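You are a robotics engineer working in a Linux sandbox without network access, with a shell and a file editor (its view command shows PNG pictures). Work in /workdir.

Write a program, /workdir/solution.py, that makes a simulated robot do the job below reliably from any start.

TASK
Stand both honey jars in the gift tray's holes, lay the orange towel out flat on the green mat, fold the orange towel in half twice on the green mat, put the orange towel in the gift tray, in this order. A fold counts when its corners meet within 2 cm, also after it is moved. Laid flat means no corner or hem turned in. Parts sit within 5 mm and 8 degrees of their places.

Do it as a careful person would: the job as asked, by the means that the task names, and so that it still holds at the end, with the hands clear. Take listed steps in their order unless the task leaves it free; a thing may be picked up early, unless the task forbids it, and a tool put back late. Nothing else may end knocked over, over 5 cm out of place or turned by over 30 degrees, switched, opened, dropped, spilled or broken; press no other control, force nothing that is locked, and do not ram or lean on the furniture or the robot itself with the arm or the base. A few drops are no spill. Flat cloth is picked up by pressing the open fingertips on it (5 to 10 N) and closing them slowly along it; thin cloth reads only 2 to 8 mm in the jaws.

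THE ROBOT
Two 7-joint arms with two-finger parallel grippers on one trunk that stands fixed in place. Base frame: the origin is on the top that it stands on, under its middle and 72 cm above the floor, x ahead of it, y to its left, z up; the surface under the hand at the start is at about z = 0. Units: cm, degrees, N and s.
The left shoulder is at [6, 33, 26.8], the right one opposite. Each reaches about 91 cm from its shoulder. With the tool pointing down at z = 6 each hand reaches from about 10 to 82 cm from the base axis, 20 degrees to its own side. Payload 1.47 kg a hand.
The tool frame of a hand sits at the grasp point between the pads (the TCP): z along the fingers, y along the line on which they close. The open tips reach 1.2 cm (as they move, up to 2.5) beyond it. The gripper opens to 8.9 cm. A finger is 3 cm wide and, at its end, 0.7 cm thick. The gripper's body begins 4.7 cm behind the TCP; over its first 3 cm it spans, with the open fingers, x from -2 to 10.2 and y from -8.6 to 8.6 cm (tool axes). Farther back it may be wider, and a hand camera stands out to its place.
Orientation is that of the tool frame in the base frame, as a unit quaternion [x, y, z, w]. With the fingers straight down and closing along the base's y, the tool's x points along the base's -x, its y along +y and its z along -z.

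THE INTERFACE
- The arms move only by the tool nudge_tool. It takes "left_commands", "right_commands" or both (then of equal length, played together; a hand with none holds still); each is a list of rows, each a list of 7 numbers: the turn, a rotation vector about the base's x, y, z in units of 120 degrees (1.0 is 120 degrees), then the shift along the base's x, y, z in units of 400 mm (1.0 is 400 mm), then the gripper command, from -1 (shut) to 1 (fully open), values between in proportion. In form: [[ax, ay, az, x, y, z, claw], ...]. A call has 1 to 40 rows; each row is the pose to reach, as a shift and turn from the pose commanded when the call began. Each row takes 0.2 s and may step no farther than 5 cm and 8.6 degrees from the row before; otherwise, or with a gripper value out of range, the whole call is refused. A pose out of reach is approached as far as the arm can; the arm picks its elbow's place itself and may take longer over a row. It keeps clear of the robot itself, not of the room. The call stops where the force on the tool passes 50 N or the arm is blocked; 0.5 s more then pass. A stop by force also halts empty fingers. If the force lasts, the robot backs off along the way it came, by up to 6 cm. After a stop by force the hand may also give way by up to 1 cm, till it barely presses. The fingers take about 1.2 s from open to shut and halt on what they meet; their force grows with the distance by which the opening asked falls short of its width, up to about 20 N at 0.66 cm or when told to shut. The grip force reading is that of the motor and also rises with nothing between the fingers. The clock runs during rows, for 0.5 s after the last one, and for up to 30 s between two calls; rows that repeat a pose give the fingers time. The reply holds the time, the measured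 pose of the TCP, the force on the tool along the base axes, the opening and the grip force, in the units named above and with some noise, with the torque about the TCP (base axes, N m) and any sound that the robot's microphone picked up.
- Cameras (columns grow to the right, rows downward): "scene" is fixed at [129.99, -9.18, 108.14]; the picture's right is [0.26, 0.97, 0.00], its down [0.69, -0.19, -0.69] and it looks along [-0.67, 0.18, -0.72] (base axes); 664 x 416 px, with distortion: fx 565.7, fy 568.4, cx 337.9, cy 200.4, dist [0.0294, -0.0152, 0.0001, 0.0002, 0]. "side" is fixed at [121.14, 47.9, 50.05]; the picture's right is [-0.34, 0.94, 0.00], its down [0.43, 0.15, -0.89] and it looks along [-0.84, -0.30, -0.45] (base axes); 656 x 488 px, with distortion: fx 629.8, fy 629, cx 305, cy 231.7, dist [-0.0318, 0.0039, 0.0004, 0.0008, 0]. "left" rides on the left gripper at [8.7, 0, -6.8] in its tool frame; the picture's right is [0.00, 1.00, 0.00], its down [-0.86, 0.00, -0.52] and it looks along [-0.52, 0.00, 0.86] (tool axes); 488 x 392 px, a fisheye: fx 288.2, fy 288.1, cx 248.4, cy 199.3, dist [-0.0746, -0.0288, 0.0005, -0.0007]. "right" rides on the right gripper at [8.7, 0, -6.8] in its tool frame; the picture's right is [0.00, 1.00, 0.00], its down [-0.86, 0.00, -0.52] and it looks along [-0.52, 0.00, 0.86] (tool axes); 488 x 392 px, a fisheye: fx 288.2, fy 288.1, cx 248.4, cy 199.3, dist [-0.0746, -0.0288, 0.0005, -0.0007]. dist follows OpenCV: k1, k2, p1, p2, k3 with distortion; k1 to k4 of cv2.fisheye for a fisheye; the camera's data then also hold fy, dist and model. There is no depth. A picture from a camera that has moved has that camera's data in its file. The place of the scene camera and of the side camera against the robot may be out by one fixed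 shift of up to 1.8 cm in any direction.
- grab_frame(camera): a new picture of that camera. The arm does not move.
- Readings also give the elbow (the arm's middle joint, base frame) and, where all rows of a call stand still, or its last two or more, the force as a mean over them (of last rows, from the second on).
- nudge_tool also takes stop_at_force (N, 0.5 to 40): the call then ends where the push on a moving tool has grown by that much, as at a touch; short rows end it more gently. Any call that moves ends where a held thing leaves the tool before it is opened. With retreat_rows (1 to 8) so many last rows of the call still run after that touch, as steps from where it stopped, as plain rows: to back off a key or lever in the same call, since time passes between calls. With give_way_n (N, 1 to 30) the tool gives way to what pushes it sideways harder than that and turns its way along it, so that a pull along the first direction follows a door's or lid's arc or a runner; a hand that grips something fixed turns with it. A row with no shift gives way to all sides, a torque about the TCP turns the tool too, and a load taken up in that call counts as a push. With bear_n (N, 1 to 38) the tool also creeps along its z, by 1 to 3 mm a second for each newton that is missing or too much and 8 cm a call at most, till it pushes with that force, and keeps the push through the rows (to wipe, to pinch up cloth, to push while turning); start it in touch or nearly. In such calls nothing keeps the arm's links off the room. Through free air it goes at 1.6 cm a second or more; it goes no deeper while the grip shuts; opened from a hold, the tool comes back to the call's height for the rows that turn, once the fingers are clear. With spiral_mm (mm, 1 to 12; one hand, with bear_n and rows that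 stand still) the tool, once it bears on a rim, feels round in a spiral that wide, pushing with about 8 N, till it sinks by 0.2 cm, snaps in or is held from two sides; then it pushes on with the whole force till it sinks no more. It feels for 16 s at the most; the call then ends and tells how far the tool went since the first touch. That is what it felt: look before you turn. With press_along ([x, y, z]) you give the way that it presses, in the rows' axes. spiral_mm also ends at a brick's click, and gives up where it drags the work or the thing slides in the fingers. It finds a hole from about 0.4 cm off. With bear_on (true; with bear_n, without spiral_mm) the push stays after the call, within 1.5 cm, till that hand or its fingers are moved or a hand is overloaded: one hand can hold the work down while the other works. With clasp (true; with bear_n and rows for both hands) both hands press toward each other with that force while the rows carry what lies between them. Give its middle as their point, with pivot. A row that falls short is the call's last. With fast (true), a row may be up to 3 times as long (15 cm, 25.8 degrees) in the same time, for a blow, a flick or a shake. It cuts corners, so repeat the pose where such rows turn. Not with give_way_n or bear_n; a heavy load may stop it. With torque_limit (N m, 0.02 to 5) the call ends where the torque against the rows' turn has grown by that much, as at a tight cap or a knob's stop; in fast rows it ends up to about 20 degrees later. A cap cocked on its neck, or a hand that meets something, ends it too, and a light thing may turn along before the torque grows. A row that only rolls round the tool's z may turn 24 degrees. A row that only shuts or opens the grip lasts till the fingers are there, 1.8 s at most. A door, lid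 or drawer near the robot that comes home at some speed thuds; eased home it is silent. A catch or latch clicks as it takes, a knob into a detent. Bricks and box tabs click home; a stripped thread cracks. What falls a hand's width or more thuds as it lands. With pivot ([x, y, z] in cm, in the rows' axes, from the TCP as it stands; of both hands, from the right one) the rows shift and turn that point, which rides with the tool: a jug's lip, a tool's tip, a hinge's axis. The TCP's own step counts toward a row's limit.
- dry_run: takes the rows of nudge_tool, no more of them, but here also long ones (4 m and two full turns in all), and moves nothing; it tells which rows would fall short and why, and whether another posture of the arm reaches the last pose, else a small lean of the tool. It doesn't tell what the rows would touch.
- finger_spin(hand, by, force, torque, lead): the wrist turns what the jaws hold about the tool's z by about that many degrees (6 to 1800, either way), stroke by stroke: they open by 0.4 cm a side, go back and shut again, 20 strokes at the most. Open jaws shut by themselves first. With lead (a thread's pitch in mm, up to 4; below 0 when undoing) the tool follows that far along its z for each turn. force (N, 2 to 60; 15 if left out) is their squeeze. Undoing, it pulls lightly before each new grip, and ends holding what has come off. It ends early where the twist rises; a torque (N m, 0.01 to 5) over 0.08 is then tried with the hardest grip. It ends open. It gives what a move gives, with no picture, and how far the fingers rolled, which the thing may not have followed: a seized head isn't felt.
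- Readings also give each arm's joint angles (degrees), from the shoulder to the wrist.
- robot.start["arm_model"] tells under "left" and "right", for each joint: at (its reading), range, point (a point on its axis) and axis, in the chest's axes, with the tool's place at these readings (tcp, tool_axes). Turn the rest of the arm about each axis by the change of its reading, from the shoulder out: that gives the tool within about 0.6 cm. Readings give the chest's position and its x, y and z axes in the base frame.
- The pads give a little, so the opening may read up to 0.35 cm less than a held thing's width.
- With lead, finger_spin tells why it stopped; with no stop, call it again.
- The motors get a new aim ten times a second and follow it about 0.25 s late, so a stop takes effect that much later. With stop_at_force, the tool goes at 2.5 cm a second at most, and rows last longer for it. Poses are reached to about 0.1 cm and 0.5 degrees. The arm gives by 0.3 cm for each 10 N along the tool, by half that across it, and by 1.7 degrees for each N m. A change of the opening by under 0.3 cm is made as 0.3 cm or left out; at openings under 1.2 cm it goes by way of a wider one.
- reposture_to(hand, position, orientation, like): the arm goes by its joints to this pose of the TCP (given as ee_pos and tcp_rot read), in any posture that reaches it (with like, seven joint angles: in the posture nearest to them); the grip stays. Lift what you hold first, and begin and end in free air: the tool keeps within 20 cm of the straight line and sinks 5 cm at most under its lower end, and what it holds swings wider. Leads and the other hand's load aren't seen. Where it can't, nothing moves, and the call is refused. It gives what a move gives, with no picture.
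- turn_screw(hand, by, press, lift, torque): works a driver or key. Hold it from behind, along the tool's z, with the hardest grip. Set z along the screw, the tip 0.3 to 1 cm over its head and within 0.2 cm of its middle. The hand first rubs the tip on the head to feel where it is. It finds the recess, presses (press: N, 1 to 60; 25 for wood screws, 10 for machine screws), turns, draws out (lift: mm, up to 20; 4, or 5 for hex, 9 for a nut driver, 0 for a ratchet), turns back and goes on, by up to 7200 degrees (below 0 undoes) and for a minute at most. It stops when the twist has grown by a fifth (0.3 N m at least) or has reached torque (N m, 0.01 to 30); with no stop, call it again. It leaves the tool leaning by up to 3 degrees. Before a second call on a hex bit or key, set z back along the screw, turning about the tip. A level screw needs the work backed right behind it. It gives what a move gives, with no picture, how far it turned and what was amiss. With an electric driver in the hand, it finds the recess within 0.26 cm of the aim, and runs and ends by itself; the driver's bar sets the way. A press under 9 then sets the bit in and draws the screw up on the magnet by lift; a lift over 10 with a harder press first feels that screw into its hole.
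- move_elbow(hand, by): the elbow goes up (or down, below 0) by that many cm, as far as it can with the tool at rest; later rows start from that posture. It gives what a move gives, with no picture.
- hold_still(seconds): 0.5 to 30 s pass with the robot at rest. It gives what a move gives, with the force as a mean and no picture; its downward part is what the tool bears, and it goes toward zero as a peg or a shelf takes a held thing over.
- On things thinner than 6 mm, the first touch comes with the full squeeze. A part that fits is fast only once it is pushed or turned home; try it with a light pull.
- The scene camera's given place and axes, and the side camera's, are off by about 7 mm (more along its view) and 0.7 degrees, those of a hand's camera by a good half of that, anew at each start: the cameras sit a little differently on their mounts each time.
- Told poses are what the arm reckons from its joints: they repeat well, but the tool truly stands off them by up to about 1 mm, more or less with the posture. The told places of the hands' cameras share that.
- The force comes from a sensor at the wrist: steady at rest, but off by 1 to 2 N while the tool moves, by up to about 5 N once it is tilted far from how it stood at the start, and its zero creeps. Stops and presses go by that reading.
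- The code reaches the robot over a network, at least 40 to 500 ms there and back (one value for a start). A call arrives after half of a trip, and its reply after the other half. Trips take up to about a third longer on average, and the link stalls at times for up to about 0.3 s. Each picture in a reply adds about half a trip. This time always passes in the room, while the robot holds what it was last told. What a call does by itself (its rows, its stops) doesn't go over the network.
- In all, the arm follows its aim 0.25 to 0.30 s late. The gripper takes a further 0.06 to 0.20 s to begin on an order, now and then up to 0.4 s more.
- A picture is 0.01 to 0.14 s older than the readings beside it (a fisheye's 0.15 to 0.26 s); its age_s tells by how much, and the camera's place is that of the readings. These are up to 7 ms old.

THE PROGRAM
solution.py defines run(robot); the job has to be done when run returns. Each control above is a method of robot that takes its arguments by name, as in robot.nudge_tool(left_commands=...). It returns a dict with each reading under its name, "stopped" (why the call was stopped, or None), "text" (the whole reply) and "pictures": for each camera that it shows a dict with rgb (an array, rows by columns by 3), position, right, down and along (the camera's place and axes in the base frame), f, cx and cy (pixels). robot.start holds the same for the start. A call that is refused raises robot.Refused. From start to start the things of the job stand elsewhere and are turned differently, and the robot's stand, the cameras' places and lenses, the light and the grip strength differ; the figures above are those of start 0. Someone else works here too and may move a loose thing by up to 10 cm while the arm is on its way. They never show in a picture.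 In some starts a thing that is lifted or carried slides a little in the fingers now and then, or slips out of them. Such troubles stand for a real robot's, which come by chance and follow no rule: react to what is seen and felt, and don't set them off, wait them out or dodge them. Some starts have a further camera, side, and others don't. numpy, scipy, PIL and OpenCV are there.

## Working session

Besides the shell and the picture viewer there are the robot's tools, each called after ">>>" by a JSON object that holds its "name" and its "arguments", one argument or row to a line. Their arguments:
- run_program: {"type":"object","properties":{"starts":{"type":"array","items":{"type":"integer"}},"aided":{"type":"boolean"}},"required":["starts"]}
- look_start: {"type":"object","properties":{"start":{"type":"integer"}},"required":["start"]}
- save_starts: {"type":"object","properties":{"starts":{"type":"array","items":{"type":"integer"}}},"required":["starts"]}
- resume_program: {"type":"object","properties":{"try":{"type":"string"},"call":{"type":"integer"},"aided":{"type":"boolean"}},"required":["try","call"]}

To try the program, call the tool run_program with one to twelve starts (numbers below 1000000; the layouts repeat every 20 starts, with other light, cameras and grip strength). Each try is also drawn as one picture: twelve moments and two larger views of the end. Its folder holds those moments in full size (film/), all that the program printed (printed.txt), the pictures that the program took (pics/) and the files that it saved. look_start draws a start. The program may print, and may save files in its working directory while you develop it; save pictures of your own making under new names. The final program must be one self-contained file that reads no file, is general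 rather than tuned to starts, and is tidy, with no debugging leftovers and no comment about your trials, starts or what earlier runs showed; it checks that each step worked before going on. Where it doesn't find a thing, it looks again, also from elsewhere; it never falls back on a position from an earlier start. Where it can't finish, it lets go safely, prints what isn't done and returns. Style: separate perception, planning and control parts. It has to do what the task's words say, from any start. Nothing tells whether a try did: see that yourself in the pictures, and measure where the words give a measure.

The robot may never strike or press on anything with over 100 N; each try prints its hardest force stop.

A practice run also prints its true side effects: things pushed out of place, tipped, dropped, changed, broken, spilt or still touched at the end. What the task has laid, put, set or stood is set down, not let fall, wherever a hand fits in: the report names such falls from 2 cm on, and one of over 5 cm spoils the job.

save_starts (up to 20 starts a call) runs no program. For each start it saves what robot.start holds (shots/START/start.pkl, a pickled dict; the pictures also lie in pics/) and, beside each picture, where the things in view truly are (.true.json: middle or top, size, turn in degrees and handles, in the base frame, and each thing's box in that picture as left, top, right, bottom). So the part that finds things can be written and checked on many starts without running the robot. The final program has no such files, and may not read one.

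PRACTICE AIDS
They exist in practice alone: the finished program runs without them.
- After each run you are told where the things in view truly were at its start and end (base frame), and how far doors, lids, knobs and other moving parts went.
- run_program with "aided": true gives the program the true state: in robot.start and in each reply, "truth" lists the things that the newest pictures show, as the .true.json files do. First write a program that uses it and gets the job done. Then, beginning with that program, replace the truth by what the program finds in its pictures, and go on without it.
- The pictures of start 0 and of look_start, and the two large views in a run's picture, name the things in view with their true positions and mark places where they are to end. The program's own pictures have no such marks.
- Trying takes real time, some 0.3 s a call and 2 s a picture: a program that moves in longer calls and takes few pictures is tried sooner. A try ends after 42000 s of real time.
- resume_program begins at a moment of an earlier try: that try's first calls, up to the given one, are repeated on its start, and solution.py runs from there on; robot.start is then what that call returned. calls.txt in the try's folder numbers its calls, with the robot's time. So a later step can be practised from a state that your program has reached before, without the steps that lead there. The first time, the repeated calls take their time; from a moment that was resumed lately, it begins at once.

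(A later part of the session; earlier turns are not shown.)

>>> {"name": "run_program", "arguments": {
  "starts": [56,43,59,54,50,40],
  "aided": true
}}

```text
start 56: the program ran to its end; ended at 491 s after 194 calls; force stops 0; side effects: none; picture: runs/069_start56/film.png
truly, at the start (base frame, cm): little honey jar middle [20.8, 20.2, 3.8], turned 124.0 degrees; little honey jar middle [23.8, 37.1, 3.8], turned 96.0 degrees; orange towel middle [29.5, -17.0, 2.1], its own corners [[18.7, -26.2, 0.6], [20.3, -17.8, 0.1], [41.4, -11.7, 0.7], [25.2, -21.2, 5.6]], 20% lying open; green mat top [20.0, 15.5, 0.0], turned 90.0 degrees; gift tray top [27.5, 53.0, 0.5], turned 90.0 degrees; gift tray middle [24.0, 53.0, 1.8], turned 90.0 degrees
truly, at the end (base frame, cm): little honey jar middle [9.9, 59.7, 4.3], turned -114.0 degrees; little honey jar middle [9.9, 45.7, 4.3], turned 171.0 degrees; orange towel middle [27.7, 15.3, 0.2], its own corners [[45.3, 35.4, 0.1], [15.1, 36.5, 0.1], [10.0, -4.5, 0.1], [40.7, -7.7, 0.1]], 97% lying open; green mat top [20.0, 15.5, 0.0], turned 90.0 degrees; gift tray top [27.5, 53.0, 0.5], turned 90.0 degrees; gift tray middle [24.0, 52.9, 1.8], turned 90.0 degrees

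start 43: the program crashed; ended at 199 s after 125 calls; force stops 0; side effects: none; picture: runs/069_start43/film.png
truly, at the start (base frame, cm): little honey jar middle [41.7, 14.4, 3.8], turned 93.0 degrees; little honey jar middle [40.9, 25.3, 3.8], turned 125.0 degrees; orange towel middle [49.5, -27.0, 2.1], its own corners [[38.7, -36.2, 0.6], [40.2, -27.8, 0.1], [61.4, -21.7, 0.7], [45.2, -31.2, 5.6]], 20% lying open; green mat top [40.0, 5.5, 0.0], turned 90.0 degrees; gift tray top [47.5, 43.0, 0.5], turned 90.0 degrees; gift tray middle [44.0, 43.0, 1.8], turned 90.0 degrees
truly, at the end (base frame, cm): little honey jar middle [40.7, 20.5, 2.6], turned 169.0 degrees; little honey jar middle [30.0, 50.0, 4.3], turned -157.0 degrees; orange towel middle [49.5, -27.0, 2.1], its own corners [[38.7, -36.2, 0.6], [40.2, -27.8, 0.1], [61.4, -21.7, 0.7], [45.2, -31.2, 5.6]], 20% lying open; green mat top [40.0, 5.5, 0.0], turned 90.0 degrees; gift tray top [47.5, 43.0, 0.5], turned 90.0 degrees; gift tray middle [44.0, 43.0, 1.8], turned 90.0 degrees
Traceback (most recent call last):
  File "solution.py", line 1302, in run
    try: _run(robot)
         ~~~~^^^^^^^
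  File "solution.py", line 1306, in _run
    J=Job(robot); H=J.hands; J.survey(); J.stand_jars()
                                         ~~~~~~~~~~~~^^
  File "solution.py", line 885, in stand_jars
    self.fill_hole(hand, hole, holes[:count])
    ~~~~~~~~~~~~~~^^^^^^^^^^^^^^^^^^^^^^^^^^^
  File "solution.py", line 1242, in g
    try: r=f(*a,**k)
           ~^^^^^^^^
  File "solution.py", line 901, in fill_hole
    raise Setback('a jar does not stand in its hole')
<run_path>.Setback: a jar does not stand in its hole

start 59: the program crashed; ended at 255 s after 144 calls; force stops 0; side effects: none; picture: runs/069_start59/film.png
truly, at the start (base frame, cm): little honey jar middle [30.3, 20.6, 3.8], turned 126.0 degrees; little honey jar middle [28.6, 34.8, 3.8], turned 96.0 degrees; orange towel middle [39.5, -17.0, 2.1], its own corners [[28.7, -26.2, 0.6], [30.3, -17.8, 0.1], [51.4, -11.7, 0.7], [35.2, -21.2, 5.6]], 20% lying open; green mat top [30.0, 15.5, 0.0], turned 90.0 degrees; gift tray top [37.5, 53.0, 0.5], turned 90.0 degrees; gift tray middle [34.0, 53.0, 1.8], turned 90.0 degrees
truly, at the end (base frame, cm): little honey jar middle [20.0, 60.4, 4.3], turned -144.0 degrees; little honey jar middle [39.5, 46.9, 3.1], turned 126.0 degrees; orange towel middle [39.5, -17.0, 2.1], its own corners [[28.7, -26.2, 0.6], [30.3, -17.8, 0.1], [51.4, -11.7, 0.7], [35.2, -21.2, 5.6]], 20% lying open; green mat top [30.0, 15.5, 0.0], turned 90.0 degrees; gift tray top [37.5, 53.2, 0.5], turned 90.0 degrees; gift tray middle [34.1, 53.2, 1.8], turned 90.0 degrees
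Traceback (most recent call last):
  File "solution.py", line 1302, in run
    try: _run(robot)
         ~~~~^^^^^^^
  File "solution.py", line 1306, in _run
    J=Job(robot); H=J.hands; J.survey(); J.stand_jars()
                                         ~~~~~~~~~~~~^^
  File "solution.py", line 885, in stand_jars
    self.fill_hole(hand, hole, holes[:count])
    ~~~~~~~~~~~~~~^^^^^^^^^^^^^^^^^^^^^^^^^^^
  File "solution.py", line 1242, in g
    try: r=f(*a,**k)
           ~^^^^^^^^
  File "solution.py", line 901, in fill_hole
    raise Setback('a jar does not stand in its hole')
<run_path>.Setback: a jar does not stand in its hole

start 54: the program ran to its end; ended at 598 s after 241 calls; force stops 0; side effects: none; picture: runs/069_start54/film.png
truly, at the start (base frame, cm): little honey jar middle [32.8, 25.5, 3.8], turned 64.0 degrees; little honey jar middle [39.9, 36.0, 3.8], turned 54.0 degrees; orange towel middle [44.5, -17.0, 2.1], its own corners [[33.7, -26.2, 0.6], [35.3, -17.8, 0.1], [56.4, -11.7, 0.7], [40.3, -21.1, 5.6]], 20% lying open; green mat top [35.0, 15.5, 0.0], turned 90.0 degrees; gift tray top [42.4, 53.0, 0.5], turned 90.0 degrees; gift tray middle [39.0, 53.0, 1.8], turned 90.0 degrees
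truly, at the end (base frame, cm): little honey jar middle [24.9, 45.9, 4.3], turned 115.0 degrees; little honey jar middle [25.0, 59.8, 4.3], turned 101.0 degrees; orange towel middle [42.3, 12.7, 0.1], its own corners [[59.0, -7.9, 0.2], [28.1, -9.7, 0.5], [25.8, 33.3, 0.7], [56.3, 34.0, 1.6]], 99% lying open; green mat top [35.0, 15.5, 0.0], turned 90.0 degrees; gift tray top [42.5, 53.0, 0.5], turned 90.0 degrees; gift tray middle [39.0, 53.0, 1.8], turned 90.0 degrees

start 50: the program ran to its end; ended at 627 s after 260 calls; force stops 3, the hardest at 147 N; side effects: pressed on the robot itself with the arm or base; picture: runs/069_start50/film.png
truly, at the start (base frame, cm): little honey jar middle [35.6, 19.3, 3.8], turned 72.0 degrees; little honey jar middle [34.8, 32.1, 3.8], turned 77.0 degrees; orange towel middle [44.5, -22.0, 2.1], its own corners [[33.7, -31.2, 0.6], [35.2, -22.8, 0.1], [56.4, -16.7, 0.7], [40.2, -26.2, 5.6]], 20% lying open; green mat top [35.0, 10.5, 0.0], turned 90.0 degrees; gift tray top [42.5, 48.0, 0.5], turned 90.0 degrees; gift tray middle [39.0, 48.0, 1.8], turned 90.0 degrees
truly, at the end (base frame, cm): little honey jar middle [25.0, 41.0, 4.3], turned 122.0 degrees; little honey jar middle [24.9, 55.0, 4.3], turned 130.0 degrees; orange towel middle [44.1, 1.8, 0.2], its own corners [[54.2, 17.1, 1.8], [54.2, -14.3, 0.7], [54.2, -13.6, 0.2], [54.4, 17.5, 0.1]], 51% lying open; green mat top [35.0, 10.5, 0.0], turned 90.0 degrees; gift tray top [42.5, 48.0, 0.5], turned 90.0 degrees; gift tray middle [39.0, 48.0, 1.8], turned 90.0 degrees

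start 40: the program ran to its end; ended at 436 s after 176 calls; force stops 0; side effects: none; picture: runs/069_start40/film.png
truly, at the start (base frame, cm): little honey jar middle [42.1, 20.3, 3.8], turned 66.0 degrees; little honey jar middle [42.7, 30.6, 3.8], turned 115.0 degrees; orange towel middle [49.5, -22.0, 2.1], its own corners [[38.7, -31.2, 0.6], [40.2, -22.8, 0.1], [61.4, -16.7, 0.7], [45.2, -26.2, 5.6]], 20% lying open; green mat top [40.0, 10.5, 0.0], turned 90.0 degrees; gift tray top [47.5, 48.0, 0.5], turned 90.0 degrees; gift tray middle [44.0, 48.0, 1.8], turned 90.0 degrees
truly, at the end (base frame, cm): little honey jar middle [29.7, 40.8, 4.3], turned 104.0 degrees; little honey jar middle [29.9, 54.8, 4.3], turned -153.0 degrees; orange towel middle [38.9, -1.6, 2.4], its own corners [[40.7, 0.3, 0.2], [36.7, 7.0, 0.1], [34.9, 2.0, 0.1], [40.7, -0.4, 0.1]], 15% lying open; green mat top [40.0, 10.5, 0.0], turned 90.0 degrees; gift tray top [47.5, 48.0, 0.5], turned 90.0 degrees; gift tray middle [44.0, 48.0, 1.8], turned 90.0 degrees
```

```bash
cd /workdir; python3 dev/s.py 069
```

```text
40: w73 t0 !!gather:the fingers are empty@155 t0 w29 tr t0 w33 S47 t0 w29/29 S36 [31.5x42.4 f0.7 o0.89@265] [31.4x42.8 f0.5 o0.99@290] SPREAD w29/29 [21.4x31.2 f0.4 F1=0.5,1.6@336] w40/55 <13.2,12.1> <12.8,12.8> stop(stop: fell short)@361 !!fold:fell short@361 keep 
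    stop(stop: fell short)@375 !!take_long_hem:fell short@375 keep 
    stop(stop: fell short)@381 !!take_long_hem:fell short@381 keep 
    stop(stop: fell short)@387 !!take_long_hem:fell short@387 keep 
    stop(stop: fell short)@393 !!take_long_hem:fell short@393 keep 
    stop(stop: fell short)@399 !!take_long_hem:fell short@399 keep stop(stop: fell short)@407 END@436 8.4 z0
43: !!take_jar:not in the fingers@83 !!move_jar:thing left the tool@107 !!take_jar:something beside the jar@128 !!take_jar:something beside the jar@150 !!take_jar:something beside the jar@170 !!take_jar:something beside the jar@191 !!fill_hole:stand in its hole@198 <run_path>.Setback: a jar does not stand in its hole
50: w59 t0 w23 tr t0 w26 S51 t0 w23/23 S37 !!spread:where it should be@237 keep 
    t10 w23 tr t4 w23 S37 keep t1 w26 tr t1 w26 S44 t0 !!gather:the fingers are empty@427 t0 w26/23 S37 [31.5x40.6 f1.5 o0.71@472] [31.1x43.0 f0.9 o0.97@496] iron iron [31.0x43.2 f0.7 o0.98@526] SPREAD w23/23 [21.7x31.6 f0.4 F1=0.9,1.8@569] stop(stop: fell short)@576 stop(stop: fell short)@579 stop(stop: fell short)@581 stop(the other arm))@583 stop(stop: fell short)@591 stop(stop: fell short)@595 stop(stop: fell short)@598 stop(stop: fell short)@599 UNEVEN@605 !!fold:than a row can@605 stop(from after the)@608 stop(stop: fell short)@613 stop(from after the)@616 stop(stop: fell short)@618 END@627 31.8 z0
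54: w86 t0 w22 tr t0 w32 S50 t0 w22/25 S39 [31.5x42.5 f1.6 o0.85@246] [32.4x43.2 f2.1 o0.99@269] iron [31.4x43.2 f2.2 o0.99@288] !!spread:does not lie flat@288 keep 
    t1 w29 t0 w29 S49 t0 w29/25 !!stretch:the fingers are empty@398 keep 
    t0 w29 S49 t0 !!gather:the fingers are empty@474 t0 w36/29 S36 [20.6x40.9 f1.8 o0.81@519] [32.5x42.7 f1.4 o0.98@542] iron iron [32.3x43.2 f1.4 o0.99@573] iron [32.1x43.2 f1.2 o0.99@592] !!spread:does not lie flat@592 END@597 52.9 z0
56: !!move_jar:thing left the tool@67 !!take_jar:something beside the jar@95 w65 t0 w32 tr t0 w22 S49 stop(stop: fell short)@271 !!take_long_hem:fell short@271 keep 
    t0 w29 S50 stop(stop: fell short)@327 !!take_long_hem:fell short@327 keep 
    t0 w22 S48 t0 w25/29 S37 [21.4x41.5 f1.0 o0.66@430] [30.5x41.9 f0.9 o0.96@454] iron iron [30.3x42.2 f0.9 o0.97@484] !!spread:does not lie flat@484 END@490 53.3 z0
59: !!move_jar:thing left the tool@60 !!move_jar:not where it was@116 !!move_jar:not where it was@142 !!move_jar:not where it was@169 !!move_jar:not where it was@195 !!move_jar:not where it was@221 !!move_jar:not where it was@248 !!fill_hole:stand in its hole@255 <run_path>.Setback: a jar does not stand in its hole
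```

```bash
cd /workdir && F='s/ C\[\[.*//; s/  +/ /g'; echo 50; grep -A14 " fold R" runs/069_start50/log.txt | sed -E "$F" | cut -c1-330; echo 40; grep -m3 -B1 "stop:" runs/069_start40/log.txt | sed -E "$F" | cut -c1-300; echo 56; grep "stop:" runs/069_start56/log.txt | sed -E "$F" | cut -c1-300; for s in 43 59; do echo $s; grep -B2 "stop:" runs/069_start$s/log.txt | sed -E "$F" | cut -c1-260; done; cat runs/069_start50/printed.txt | tail -5
```

```text
50
 569.8 fold R([43.9 1.9] 0.6 [21.7 31.6] -0.1) l[38.2,1.7,28.4] w8.88 r[30.9,-51.1,28.0] w8.88
 576.1 stop: fell short l[34.6,1.8,12.9] w4.95 r[53.9,-2.8,13.0] w5.02 goal [ 34.5 1.8 7.4 180.6 0. 0. 5. ] [ 53.4 2. 7.4 180.6 0. 0. 5. ] [ 1 46 72 104 132 -67 -90] [ 25 77 67 21 116 -94 -136]
 579.6 stop: fell short l[34.6,1.8,23.9] w4.95 r[53.6,-2.9,13.9] w5.02 goal [ 53.9 -2.8 19. 180.7 -0. -0. 5. ] [ 27 77 66 16 117 -96 -138]
 581.1 stop: fell short l[34.6,1.8,23.9] w4.95 r[49.0,-6.0,22.7] w5.02 goal [ 48.3 -6.3 24. 180.7 0. 0. 5. ] [ 7 52 61 61 137 -88 -124]
 583.4 stop: stopped in row 5 (left hand): the arm was blocked (arm near the other arm); the commanded pose is now the meas l[34.6,1.8,18.8] w4.95 r[51.0,-2.5,17.8] w5.02 goal [ 34.5 1.8 7.4 180.6 0. 0. 5. ] [ 53.4 2. 7.4 180.6 0. 0. 5. ] [ -3 62 94 101 119 -88 -81] [ 17 63 58 45 131 -90 -127]
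 591.1 stop: fell short l[34.6,1.7,28.0] w4.95 r[50.9,-2.6,21.9] w5.02 goal [ 51. -2.5 23.8 180.9 -0. -0. 5. ] [ 27 62 40 27 145 -96 -137]
 595.0 stop: fell short l[34.6,2.0,15.1] w4.95 r[51.5,-0.0,15.8] w5.02 goal [ 34.5 1.8 7.4 180.6 0. 0. 5. ] [ 53.4 2. 7.4 180.6 0. 0. 5. ] [ 42 -3 5 134 1 49 38] [ 30 69 38 24 145 -91 -136]
 598.3 stop: fell short l[34.6,2.0,24.0] w4.95 r[51.4,-0.1,17.4] w5.02 goal [ 51.5 -0. 21.8 181. -0. -0. 5. ] [ 30 68 39 24 144 -92 -136]
 599.6 stop: fell short l[33.6,0.5,25.9] w4.95 r[46.9,-4.2,22.2] w5.02 goal [ 46.5 -3.7 24. 181.5 0. 0. 5. ] [ 20 48 37 55 154 -88 -129]
 605.6 lift_middle False l[34.0,1.2,23.4] w4.95 r[47.7,-5.2,28.3] w4.59
 605.6 !! fold nudge_tool was refused: row 1 steps farther than a row can; nothing moved l[34.0,1.2,23.4] w4.95 r[47.7,-5.2,28.3] w4.59
 607.4 free_hands l[34.0,1.0,23.4] w4.95 r[47.3,-4.1,28.9] w4.69
 608.7 stop: stopped in row 4 (right hand): the force on the tool passed its limit at 62 N (the readings are from after the l[33.6,1.9,24.1] w8.88 r[47.4,-4.7,29.2] w7.66 goal [ 31. 51.1 28. 180. 0. 0. 8.9] [ 31. -51.1 28. 180. 0. 0. 8.9] [ 42 -10 9 126 -4 65 33] [ 6 5 30 101 -2 74 4]
 613.6 stop: fell short l[32.9,2.5,21.9] w8.88 r[48.1,-4.8,25.8] w9.01 goal [ 47.5 -5.1 24. 211.8 0. 0. 8.9] [ 6 6 28 106 0 68 3]
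 616.0 stop: stopped in row 4 (left hand): the force on the tool passed its limit at 62 N (the readings are from after the l[34.4,2.8,25.0] w8.88 r[47.6,-6.4,28.6] w8.88 goal [ 31. 51.1 28. 180. 0. 0. 8.9] [ 31. -51.1 28. 180. 0. 0. 8.9] [ 41 -12 8 126 -3 65 22] [ 6 3 28 104 -3 73 4]
40
 354.6 lift_middle True l[34.5,1.7,7.8] w0.40 r[53.1,1.5,7.8] w0.55
 361.1 stop: fell short l[43.7,9.2,19.5] w0.40 r[47.3,-9.0,19.5] w0.55 goal [38.9 9.3 3.4 90. 35. 0. 0. ] [38.9 -9.3 3.4 90. 35. 0. 0. ] [ -14 68 97 95 112 -94 -175] [134 -49 -84 115 -50 78 147]
--
 370.2 note |
 375.4 stop: fell short l[34.4,2.1,48.7] w0.40 r[31.0,-51.1,28.0] w8.84 goal [ 36. 37. 29. 180. 0. 0. 0.] [ 21 17 42 52 166 -95 -141]
--
 380.1 note |
 381.4 stop: fell short l[34.3,1.9,49.2] w0.40 r[31.0,-51.2,28.0] w8.84 goal [ 36. 37. 29. 180. 0. 0. 0.] [ 32 16 25 50 172 -95 -144]
56
 67.2 stop: stopped in row 6 (left hand): the held thing left the tool; the commanded pose is now the measured one l[21.7,39.9,13.3] w3.20 r[31.0,-51.1,28.0] w8.89 goal [ 9.9 45.6 11.8 253. -7.6 -24.9 0. ] [-41 -32 18 160 7 77 -8]
 271.8 stop: fell short l[20.6,30.6,6.9] w0.29 r[19.7,-18.6,7.4] w0.22 goal [ 20.7 30.6 3.6 180. -22.2 3.7 0. ] [ 19.7 -18.6 3.3 180. 0. 0. 0. ] [ 74 -76 -75 166 -55 95 59] [-119 48 157 180 -24 47 61]
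 327.4 stop: fell short l[20.7,30.8,6.9] w0.25 r[19.6,-18.9,8.2] w0.32 goal [ 20.7 30.8 3.6 180. -22.4 3.4 0. ] [ 19.7 -18.8 3.3 180. 0. 0. 0. ] [ 73 -76 -75 166 -55 95 59] [-118 51 155 180 -24 51 62]
43
 96.4 loose_jars [47.5 17.1]
 104.8 take_jar l[47.5,17.2,6.3] w5.16 r[31.0,-51.2,27.9] w8.88
 107.1 stop: stopped in row 10 (left hand): the held thing left the tool; the commanded pose is now the measured one l[37.5,31.0,13.3] w2.72 r[31.0,-51.2,27.9] w8.88 goal [ 29.7 35.9 11.8 187. -0. -0. 0. ] [-24 -25 28 156 17 48 -13]
59
 49.2 loose_jars [28.6 35.1] [30.3 20.7]
 57.2 take_jar l[28.7,34.9,6.3] w5.18 r[31.0,-51.2,28.0] w8.89
 60.6 stop: stopped in row 15 (left hand): the held thing left the tool; the commanded pose is now the measured one l[19.9,60.0,13.2] w1.33 r[31.0,-51.2,28.0] w8.89 goal [ 19.8 60.1 11.8 242.9 -0. -0. 0. ] [-58 -25 -5 158 -3 47 2]
```

```bash
cd /workdir && wc -l src/*.py && cat src/a_head.py && cat src/b_perception.py
```

```text
   53 src/a_head.py
  343 src/b_perception.py
  187 src/c_planning.py
  224 src/d_control.py
  402 src/e_job.py
 1209 total
"""Stand the honey jars in the gift tray, spread the towel on the mat, fold it twice and put it in the tray.

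Lengths are in cm, angles in degrees, forces in N, all in the robot's base frame.
"""
from contextlib import suppress
from dataclasses import dataclass, replace

import cv2
import numpy as np
from scipy.optimize import least_squares
from scipy.spatial.transform import Rotation

cv2.setNumThreads(1)

HANDS = ('left', 'right')
SHOULDER = {'left': np.array([6., 33.]), 'right': np.array([6., -33.])}
FEET, FOOT_RADIUS = (*SHOULDER.values(), np.zeros(2)), 6.3
CAMERA_IN_TOOL = (8.7, 0., -6.8)
WRIST_TO_TOOL, FULL_GAP = 25.8, 8.9

JAR_RADIUS, JAR_HEIGHT, LID_RADIUS = 2.6, 7.6, 2.52
JAR_GRIP, JAR_GAP = 6.3, 7.
TRAY_SIZE, TRAY_RIM, TRAY_FLOOR = np.array([36., 21.8]), 3.6, .5
HOLES, HOLE_RADIUS, HOLE_RIM = ((-14.2, -7.), (-14.2, 7.)), 2.78, 2.5
COMPARTMENT, COMPARTMENT_SIZE = (3.5, 0.), np.array([27.5, 20.4])
TOWEL_LENGTH, TOWEL_WIDTH = 43., 31.5
PACKET_SIZE = np.array([TOWEL_LENGTH, TOWEL_WIDTH]) / 2
ONE_LAYER = .125


class Setback(Exception):
    """A step did not come out as planned."""


def unit(v):
    return np.asarray(v, float) / max(np.linalg.norm(v), 1e-9)


def heading(angle):
    return np.array([np.cos(np.radians(angle)), np.sin(np.radians(angle))])


def bearing(v):
    return float(np.degrees(np.arctan2(v[1], v[0])))


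def normal(v):
    return np.array([-v[1], v[0]])


def nearest_turn(angle, wanted, period=180.):
    """The angle, changed by whole periods, that comes closest to the wanted one."""
    return angle + period * round((wanted - angle) / period)


# --------------------------------------------------------------- perception

@dataclass
class Rectangle:
    """A rectangle on the table; one of cloth may be out of square by its skew."""
    middle: np.ndarray
    turn: float
    size: np.ndarray
    skew: float = 0.

    def axes(self):
        return np.array([heading(self.turn), heading(self.turn + 90 + self.skew)])

    def local(self, xy):
        return (xy - self.middle) @ np.linalg.inv(self.axes())

    def place(self, x, y):
        return self.middle + np.array([x, y]) @ self.axes()

    def outside(self, xy):
        """How far points lie beyond the nearest side; below zero inside."""
        return (np.abs(self.local(xy)) - self.size / 2).max(-1)

    def corners(self):
        return np.array([self.place(*(self.size / 2 * s)) for s in ((-1, -1), (1, -1), (1, 1), (-1, 1))])

    @staticmethod
    def around(points):
        middle, size, turn = cv2.minAreaRect(np.float32(points))
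        upright = nearest_turn(turn, 0., 90.)
        return Rectangle(np.array(middle), upright, np.array(size[::-1] if round((upright - turn) / 90) % 2 else size))


class View:
    """A picture of a hand's fisheye camera, taken with open fingers; mount corrects the camera's told place."""

    def __init__(self, picture, mount=np.zeros(6)):
        self.picture = picture
        told = np.array([picture['right'], picture['down'], picture['along']], float)
        self.origin = np.array(picture['position'], float) + mount[:3] @ told
        self.axes = Rotation.from_rotvec(mount[3:], degrees=True).as_matrix() @ told
        self.focus = np.array([picture['f'], picture['fy']])
        self.centre = np.array([picture['cx'], picture['cy']])

    def bend(self, angle):
        return angle * np.polyval([*self.picture['dist'][3::-1], 1.], angle ** 2)

    def pixels(self, points):
        d = (points - self.origin) @ self.axes.T
        off = np.linalg.norm(d[..., :2], axis=-1, keepdims=True) + 1e-9
        return self.centre + self.focus * d[..., :2] / off * self.bend(np.minimum(np.arctan2(off, d[..., 2:]), 1.2))

    def on_level(self, pixels, z=0.):
        d = (pixels - self.centre) / self.focus
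        off = np.linalg.norm(d, axis=-1, keepdims=True) + 1e-9
        angles = np.linspace(0, 1.2, 240)
        rays = np.concatenate([d / off * np.tan(np.interp(off, self.bend(angles), angles)), np.ones_like(off)], -1)
        rays = rays @ self.axes
        return self.origin[:2] + rays[..., :2] * (z - self.origin[2]) / np.minimum(rays[..., 2:], -1e-3)

    def shows(self, pixels):
        """Whether the pixels lie in the picture and clear of the hand's own fingers and body."""
        across, down = np.moveaxis(pixels - self.centre, -1, 0)
        framed = ((pixels > 2) & (pixels < np.array(self.picture['rgb'].shape[1::-1]) - 3)).all(-1)
        return framed & (np.hypot(across, down) < 245) & (down < 142) & ((down < 36) | (np.abs(across) < 72))


class Plan:
    """A view redrawn as seen from straight above, true to scale for what lies at the height z."""

    def __init__(self, view, middle, reach, z=0., cell=.15):
        steps = np.arange(-reach, reach, cell)
        self.cell, self.z, self.first = cell, z, np.asarray(middle) - reach
        self.xy = np.stack(np.meshgrid(steps, steps), -1) + middle
        pixels = view.pixels(np.dstack([self.xy, np.full(self.xy.shape[:2], z)]))
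        self.seen = view.shows(pixels)
        self.rgb = cv2.remap(np.float32(view.picture['rgb']), np.float32(pixels), None, cv2.INTER_LINEAR)

    def disc(self, width):
        return cv2.getStructuringElement(cv2.MORPH_ELLIPSE, (int(width / self.cell) | 1,) * 2)

    def morph(self, mask, how, width):
        return cv2.morphologyEx(np.uint8(mask), how, self.disc(width)) > 0

    def blur(self, image, width):
        return cv2.GaussianBlur(np.float32(image), (0, 0), width / self.cell)

    def outline(self, mask):
        return self.first + self.cell * largest_outline(mask)


def largest_outline(mask):
    outlines = cv2.findContours(np.uint8(mask), cv2.RETR_EXTERNAL, cv2.CHAIN_APPROX_NONE)[0]
    return max(outlines, key=cv2.contourArea)[:, 0].astype(float) if outlines else np.zeros((0, 2))


def is_green(rgb):
    red, green, blue = np.moveaxis(np.float32(rgb), -1, 0)
    return (green > 1.24 * red + 3) & (green > 1.02 * blue + 2)


def warmth(rgb):
    """Near 0 for white and grey, about 0.25 for pale wood, over 0.5 for orange and gold."""
    return (rgb[..., 0] - rgb[..., 2]) / (rgb[..., 0] + rgb[..., 2] + 10.)


def is_orange(rgb):
    return (warmth(rgb) > .38) & (rgb[..., 0] > 1.25 * rgb[..., 1])


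def snap_to_edge(rgb, pixels):
    """Moves pixels near an edge of the mat's green to the steepest place of that edge."""
    red = cv2.GaussianBlur(np.float32(rgb[..., 0]), (0, 0), .9)
    slope = np.dstack([cv2.Sobel(red, cv2.CV_32F, 1, 0), cv2.Sobel(red, cv2.CV_32F, 0, 1)])
    offsets = np.linspace(-2.5, 2.5, 11)
    for _ in range(2):
        across = cv2.remap(slope, np.float32(pixels[None]), None, cv2.INTER_LINEAR)[0]
        across /= np.linalg.norm(across, axis=1, keepdims=True) + 1e-6
        samples = cv2.remap(slope, np.float32(pixels + offsets[:, None, None] * across), None, cv2.INTER_LINEAR)
        weight = np.maximum((samples * across).sum(-1), 0) ** 3 + 1e-6
        pixels = pixels + (offsets @ weight / weight.sum(0))[:, None] * across
    return pixels


def mat_edge(view):
    """Pixels on the outline of the green area."""
    pixels = largest_outline(is_green(cv2.GaussianBlur(view.picture['rgb'], (0, 0), .8)))[::4]
    pixels = pixels[view.shows(pixels)]
    return snap_to_edge(view.picture['rgb'], pixels) if len(pixels) else pixels


def mat_points(view):
    return view.on_level(mat_edge(view))


def rough_mat(view):
    points = mat_points(view)
    return Rectangle.around(points) if len(points) > 60 else None


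def fit_mat(pictures, mat):
    """Fits the mat's sides and the cameras' mounts to one another; pictures is a list of (hand, picture)."""
    edges = [mat_edge(View(picture)) for _, picture in pictures]

    def unpack(p):
        return Rectangle(p[:2], p[2], p[3:5]), dict(zip(HANDS, p[5:].reshape(2, 6)))

    def misfit(p):
        sides, mounts = unpack(p)
        return [sides.outside(View(picture, mounts[hand]).on_level(edge))
                for (hand, picture), edge in zip(pictures, edges)]

    p = np.r_[mat.middle, mat.turn, mat.size, np.zeros(12)]
    for slack in (3., 1., .4, .25):
        near = np.abs(np.concatenate(misfit(p))) < slack
        p = least_squares(lambda q: np.r_[np.concatenate(misfit(q))[near], .3 * q[5:]], p,
                          loss='soft_l1', f_scale=slack / 4, max_nfev=12).x
    return unpack(p)


def find_brink(view, mat):
    """The x at which the table ends, beyond the mat."""
    first = mat.middle[0] + mat.size[0] / 2 + .7
    plan = Plan(view, (first + 6., mat.middle[1]), 6., cell=.1)
    steps = np.linalg.norm(np.diff(np.median(plan.blur(plan.rgb, .2), axis=0), axis=0), axis=1)
    return first + plan.cell * (steps.argmax() + .5)


def edge_directions(plan):
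    """For each cell twice the direction of its edge, as a complex number of size 1 where the edge is clear."""
    shades = np.log(plan.blur(plan.rgb, plan.cell) + 8)
    slope = cv2.Sobel(shades, cv2.CV_32F, 1, 0) + 1j * cv2.Sobel(shades, cv2.CV_32F, 0, 1)
    edges = (slope ** 2).sum(-1)
    return edges / (np.abs(edges) + .05) * plan.seen


def ring(radius, middle=(0., 0.)):
    """A drawing of a circle: its points and their normals as complex numbers."""
    spokes = np.exp(2j * np.pi * np.arange(0, 1, .01 / radius))
    return complex(*middle) + radius * spokes, spokes


def frame(size):
    corners = Rectangle(np.zeros(2), 0., size).corners() @ [1, 1j]
    sides = [np.linspace(a, b, int(8 * abs(b - a))) for a, b in zip(corners, np.roll(corners, -1))]
    return np.concatenate(sides), np.concatenate([np.full(len(s), 1j * np.exp(1j * np.angle(s[1] - s[0]))) for s in sides])


def match(plan, edges, points, normals):
    """How well a drawing fits the edges at each cell, from -1 to 1."""
    half = int(np.abs(np.r_[points.real, points.imag]).max() / plan.cell) + 4
    stencil = np.zeros((2 * half + 1,) * 2, complex)
    cells = np.int32(np.round([points.imag / plan.cell, points.real / plan.cell])) + half
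    np.add.at(stencil, tuple(cells), normals ** 2 / len(points))
    return sum(cv2.filter2D(np.float32(part(edges)), -1, plan.blur(part(stencil), .9 * plan.cell),
                            borderType=cv2.BORDER_CONSTANT) for part in (np.real, np.imag))


def circles(plan, radius, least):
    """Middles of round edges of that radius, the clearest first."""
    score = match(plan, edge_directions(plan), *ring(radius))
    peaks = np.argwhere((score > least) & (score >= cv2.dilate(score, plan.disc(4 * radius))))
    found = []
    for row, column in sorted(peaks, key=lambda peak: -score[tuple(peak)]):
        top = np.s_[max(row - 3, 0):row + 4, max(column - 3, 0):column + 4]
        weight = np.maximum(score[top] - .85 * score[row, column], 0)
        found.append(np.tensordot(weight, plan.xy[top], 2) / weight.sum())
    return found


def find_tray(view):
    """The tray by its rim and its holes, which lie at its own minus x end; None if it isn't seen well."""
    plan = Plan(view, view.origin[:2], 45., TRAY_RIM - .3, .35)
    edges = edge_directions(plan)
    parts = [frame(TRAY_SIZE)] + [ring(HOLE_RADIUS, hole) for hole in HOLES]
    points, normals = (np.concatenate(part) for part in zip(*parts))

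    def best_at(turn):
        spin = np.exp(1j * np.radians(turn))
        score = match(plan, edges, points * spin, normals * spin)
        return score.max(), turn, plan.xy[np.unravel_index(score.argmax(), score.shape)]

    rough = max((best_at(turn) for turn in range(-180, 180, 4)), key=lambda fit: fit[0])[1]
    score, turn, middle = max((best_at(rough + k / 2) for k in range(-5, 6)), key=lambda fit: fit[0])
    tray = Rectangle(middle, turn, TRAY_SIZE)
    wooden = np.mean(warmth(plan.rgb[plan.seen & (tray.outside(plan.xy) < 0)]) > .03) > .7
    return tray if score > .5 and wooden else None


def find_hole(view, near):
    found = circles(Plan(view, near, 5., HOLE_RIM, .1), HOLE_RADIUS, .3)
    return next((hole for hole in found if np.linalg.norm(hole - near) < 1.2), None)


def find_lids(view, near, reach, z=JAR_HEIGHT):
    """Middles of golden lids at the height z."""
    plan = Plan(view, near, reach, z, .1 if reach < 16 else .15)
    lids = []
    for middle in circles(plan, LID_RADIUS, .6):
        red, green, blue = plan.rgb[np.linalg.norm(plan.xy - middle, axis=-1) < .8 * LID_RADIUS].mean(0)
        if green > 1.08 * blue and 1.4 * green > red > .85 * green:
            lids.append(middle)
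    return lids


def find_heap(view, mat, tray):
    """The place where orange stripes lie thickest on the table, or None."""
    plan = Plan(view, view.origin[:2], 45., 2., .25)
    warm = warmth(plan.blur(plan.rgb, .2))
    pale_or_green = (warm < .22) & (plan.rgb.max(-1) > 45) & plan.seen
    table = plan.morph(plan.morph(pale_or_green, cv2.MORPH_OPEN, .8), cv2.MORPH_CLOSE, 5.)
    stripes = is_orange(plan.rgb) & table & plan.seen & (tray.outside(plan.xy) > 2.5) & (mat.outside(plan.xy) < 30)
    density = plan.blur(stripes, 3.)
    return plan.xy[np.unravel_index(density.argmax(), density.shape)] if density.max() > .08 else None


def clear_of_robot(xy):
    return np.min([np.linalg.norm(xy - foot, axis=-1) for foot in FEET], axis=0) - FOOT_RADIUS


def stripe_bearing(view, xy):
    """The bearing of the towel's stripes round that place, from -90 to 90; they run along its long hems."""
    return np.degrees(np.angle(-edge_directions(Plan(view, xy, 3.5, 1.)).sum())) / 2


class Silhouette:
    """The outline of the towel, from the cells of a plan that it covers; edge is the part that is seen sharply."""

    def __init__(self, plan, cloth, sharp):
        cells = largest_outline(cloth).astype(int)
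        self.outline = plan.first + plan.cell * cells
        self.inside = plan.xy[cloth]
        self.edge = self.outline[sharp[cells[:, 1], cells[:, 0]]]
        if len(self.edge) < 80:
            raise Setback('the towel is not where it should be')

    def tip(self, direction):
        """The point that sticks out farthest in that direction, and the way from it into the cloth."""
        tip = self.outline[np.argmax(self.outline @ direction)]
        return tip, unit(self.inside[np.linalg.norm(self.inside - tip, axis=1) < 4.5].mean(0) - tip)

    def rectangle(self, size):
        """The rectangle of about that size that fits the edge best."""
        rough = Rectangle.around(self.outline)

        def unpack(p):
            return Rectangle(p[:2], p[2], p[3:5], p[5])

        def misfit(p):
            return np.r_[unpack(p).outside(self.edge), .7 * (p[3:5] - size), .1 * p[5]]

        return unpack(least_squares(misfit, np.r_[rough.middle, rough.turn, rough.size, 0.], loss='soft_l1', f_scale=.2).x)

    def missing(self, corner):
        return np.linalg.norm(self.outline - corner, axis=1).min()

    def flaw(self, sheet):
        """How far the towel's edge strays from the rectangle at most."""
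        return np.abs(sheet.outside(self.edge)).max()

    def sides(self, sheet, end):
        """How far the towel reaches to the right and to the left of the sheet's middle line, at its end -1 or 1."""
        x, y = sheet.local(self.edge).T
        y = y[np.abs(x - end * (sheet.size[0] / 2 - 2.5)) < 3.]
        return np.array([-y.min(initial=0.), y.max(initial=0.)])


def towel_on_mat(view, mat, brink, z=.3):
    """The towel's silhouette: on the mat what isn't green, beside it what is striped."""
    plan = Plan(view, mat.middle, 32., z)
    rgb = plan.blur(plan.rgb, .12)
    clear = plan.seen & (clear_of_robot(plan.xy) > .8) & (plan.xy[..., 0] > SHOULDER['left'][0] + 2.)
    field = clear & (mat.outside(plan.xy) < -.5)
    beside = clear & ~field & (plan.xy < [brink - .5, mat.middle[1] + 20.]).all(-1) & (plan.xy[..., 0] > 15.)
    cloth = plan.morph(field & ~is_green(rgb), cv2.MORPH_OPEN, .7)
    cloth &= plan.morph(plan.morph(cloth, cv2.MORPH_OPEN, 1.7), cv2.MORPH_DILATE, 3.5)
    stripes = plan.morph(beside & is_orange(rgb), cv2.MORPH_OPEN, .4)
    cloth |= beside & plan.morph(cloth | stripes, cv2.MORPH_CLOSE, 8.)
    towel = Silhouette(plan, cloth, plan.morph(field, cv2.MORPH_ERODE, .5))
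    pixels = view.pixels(np.c_[towel.edge, np.full(len(towel.edge), z)])
    towel.edge = view.on_level(snap_to_edge(view.picture['rgb'], pixels), z)
    return towel


def towel_in_tray(view, compartment):
    """The towel's silhouette, by its white stripes on the wood."""
    plan = Plan(view, compartment.middle, 19., TRAY_FLOOR + .6)
    warm = warmth(plan.blur(plan.rgb, .12))
    floor = plan.seen & (compartment.outside(plan.xy) < 0.)
    white = plan.morph(floor & (warm < np.percentile(warm[floor], 15) + .06), cv2.MORPH_OPEN, .4)
    return Silhouette(plan, plan.morph(white, cv2.MORPH_CLOSE, 8.), white)


def is_even(sides, sheet):
    """Whether a sheet, lifted a little by its middle line, has drawn in all its layers alike at both ends."""
    return np.abs(np.diff(sides)).max() < 1.5 and np.max(sides) < sheet.size[1] / 2 - 1.3


def is_neat(cloth, folded, size):
    """Whether the layers of a folded towel cover one another: any that is out of place adds to the outline."""
    return cloth.flaw(folded) < 1.3 and np.abs(folded.size - size).max() < 1.
```

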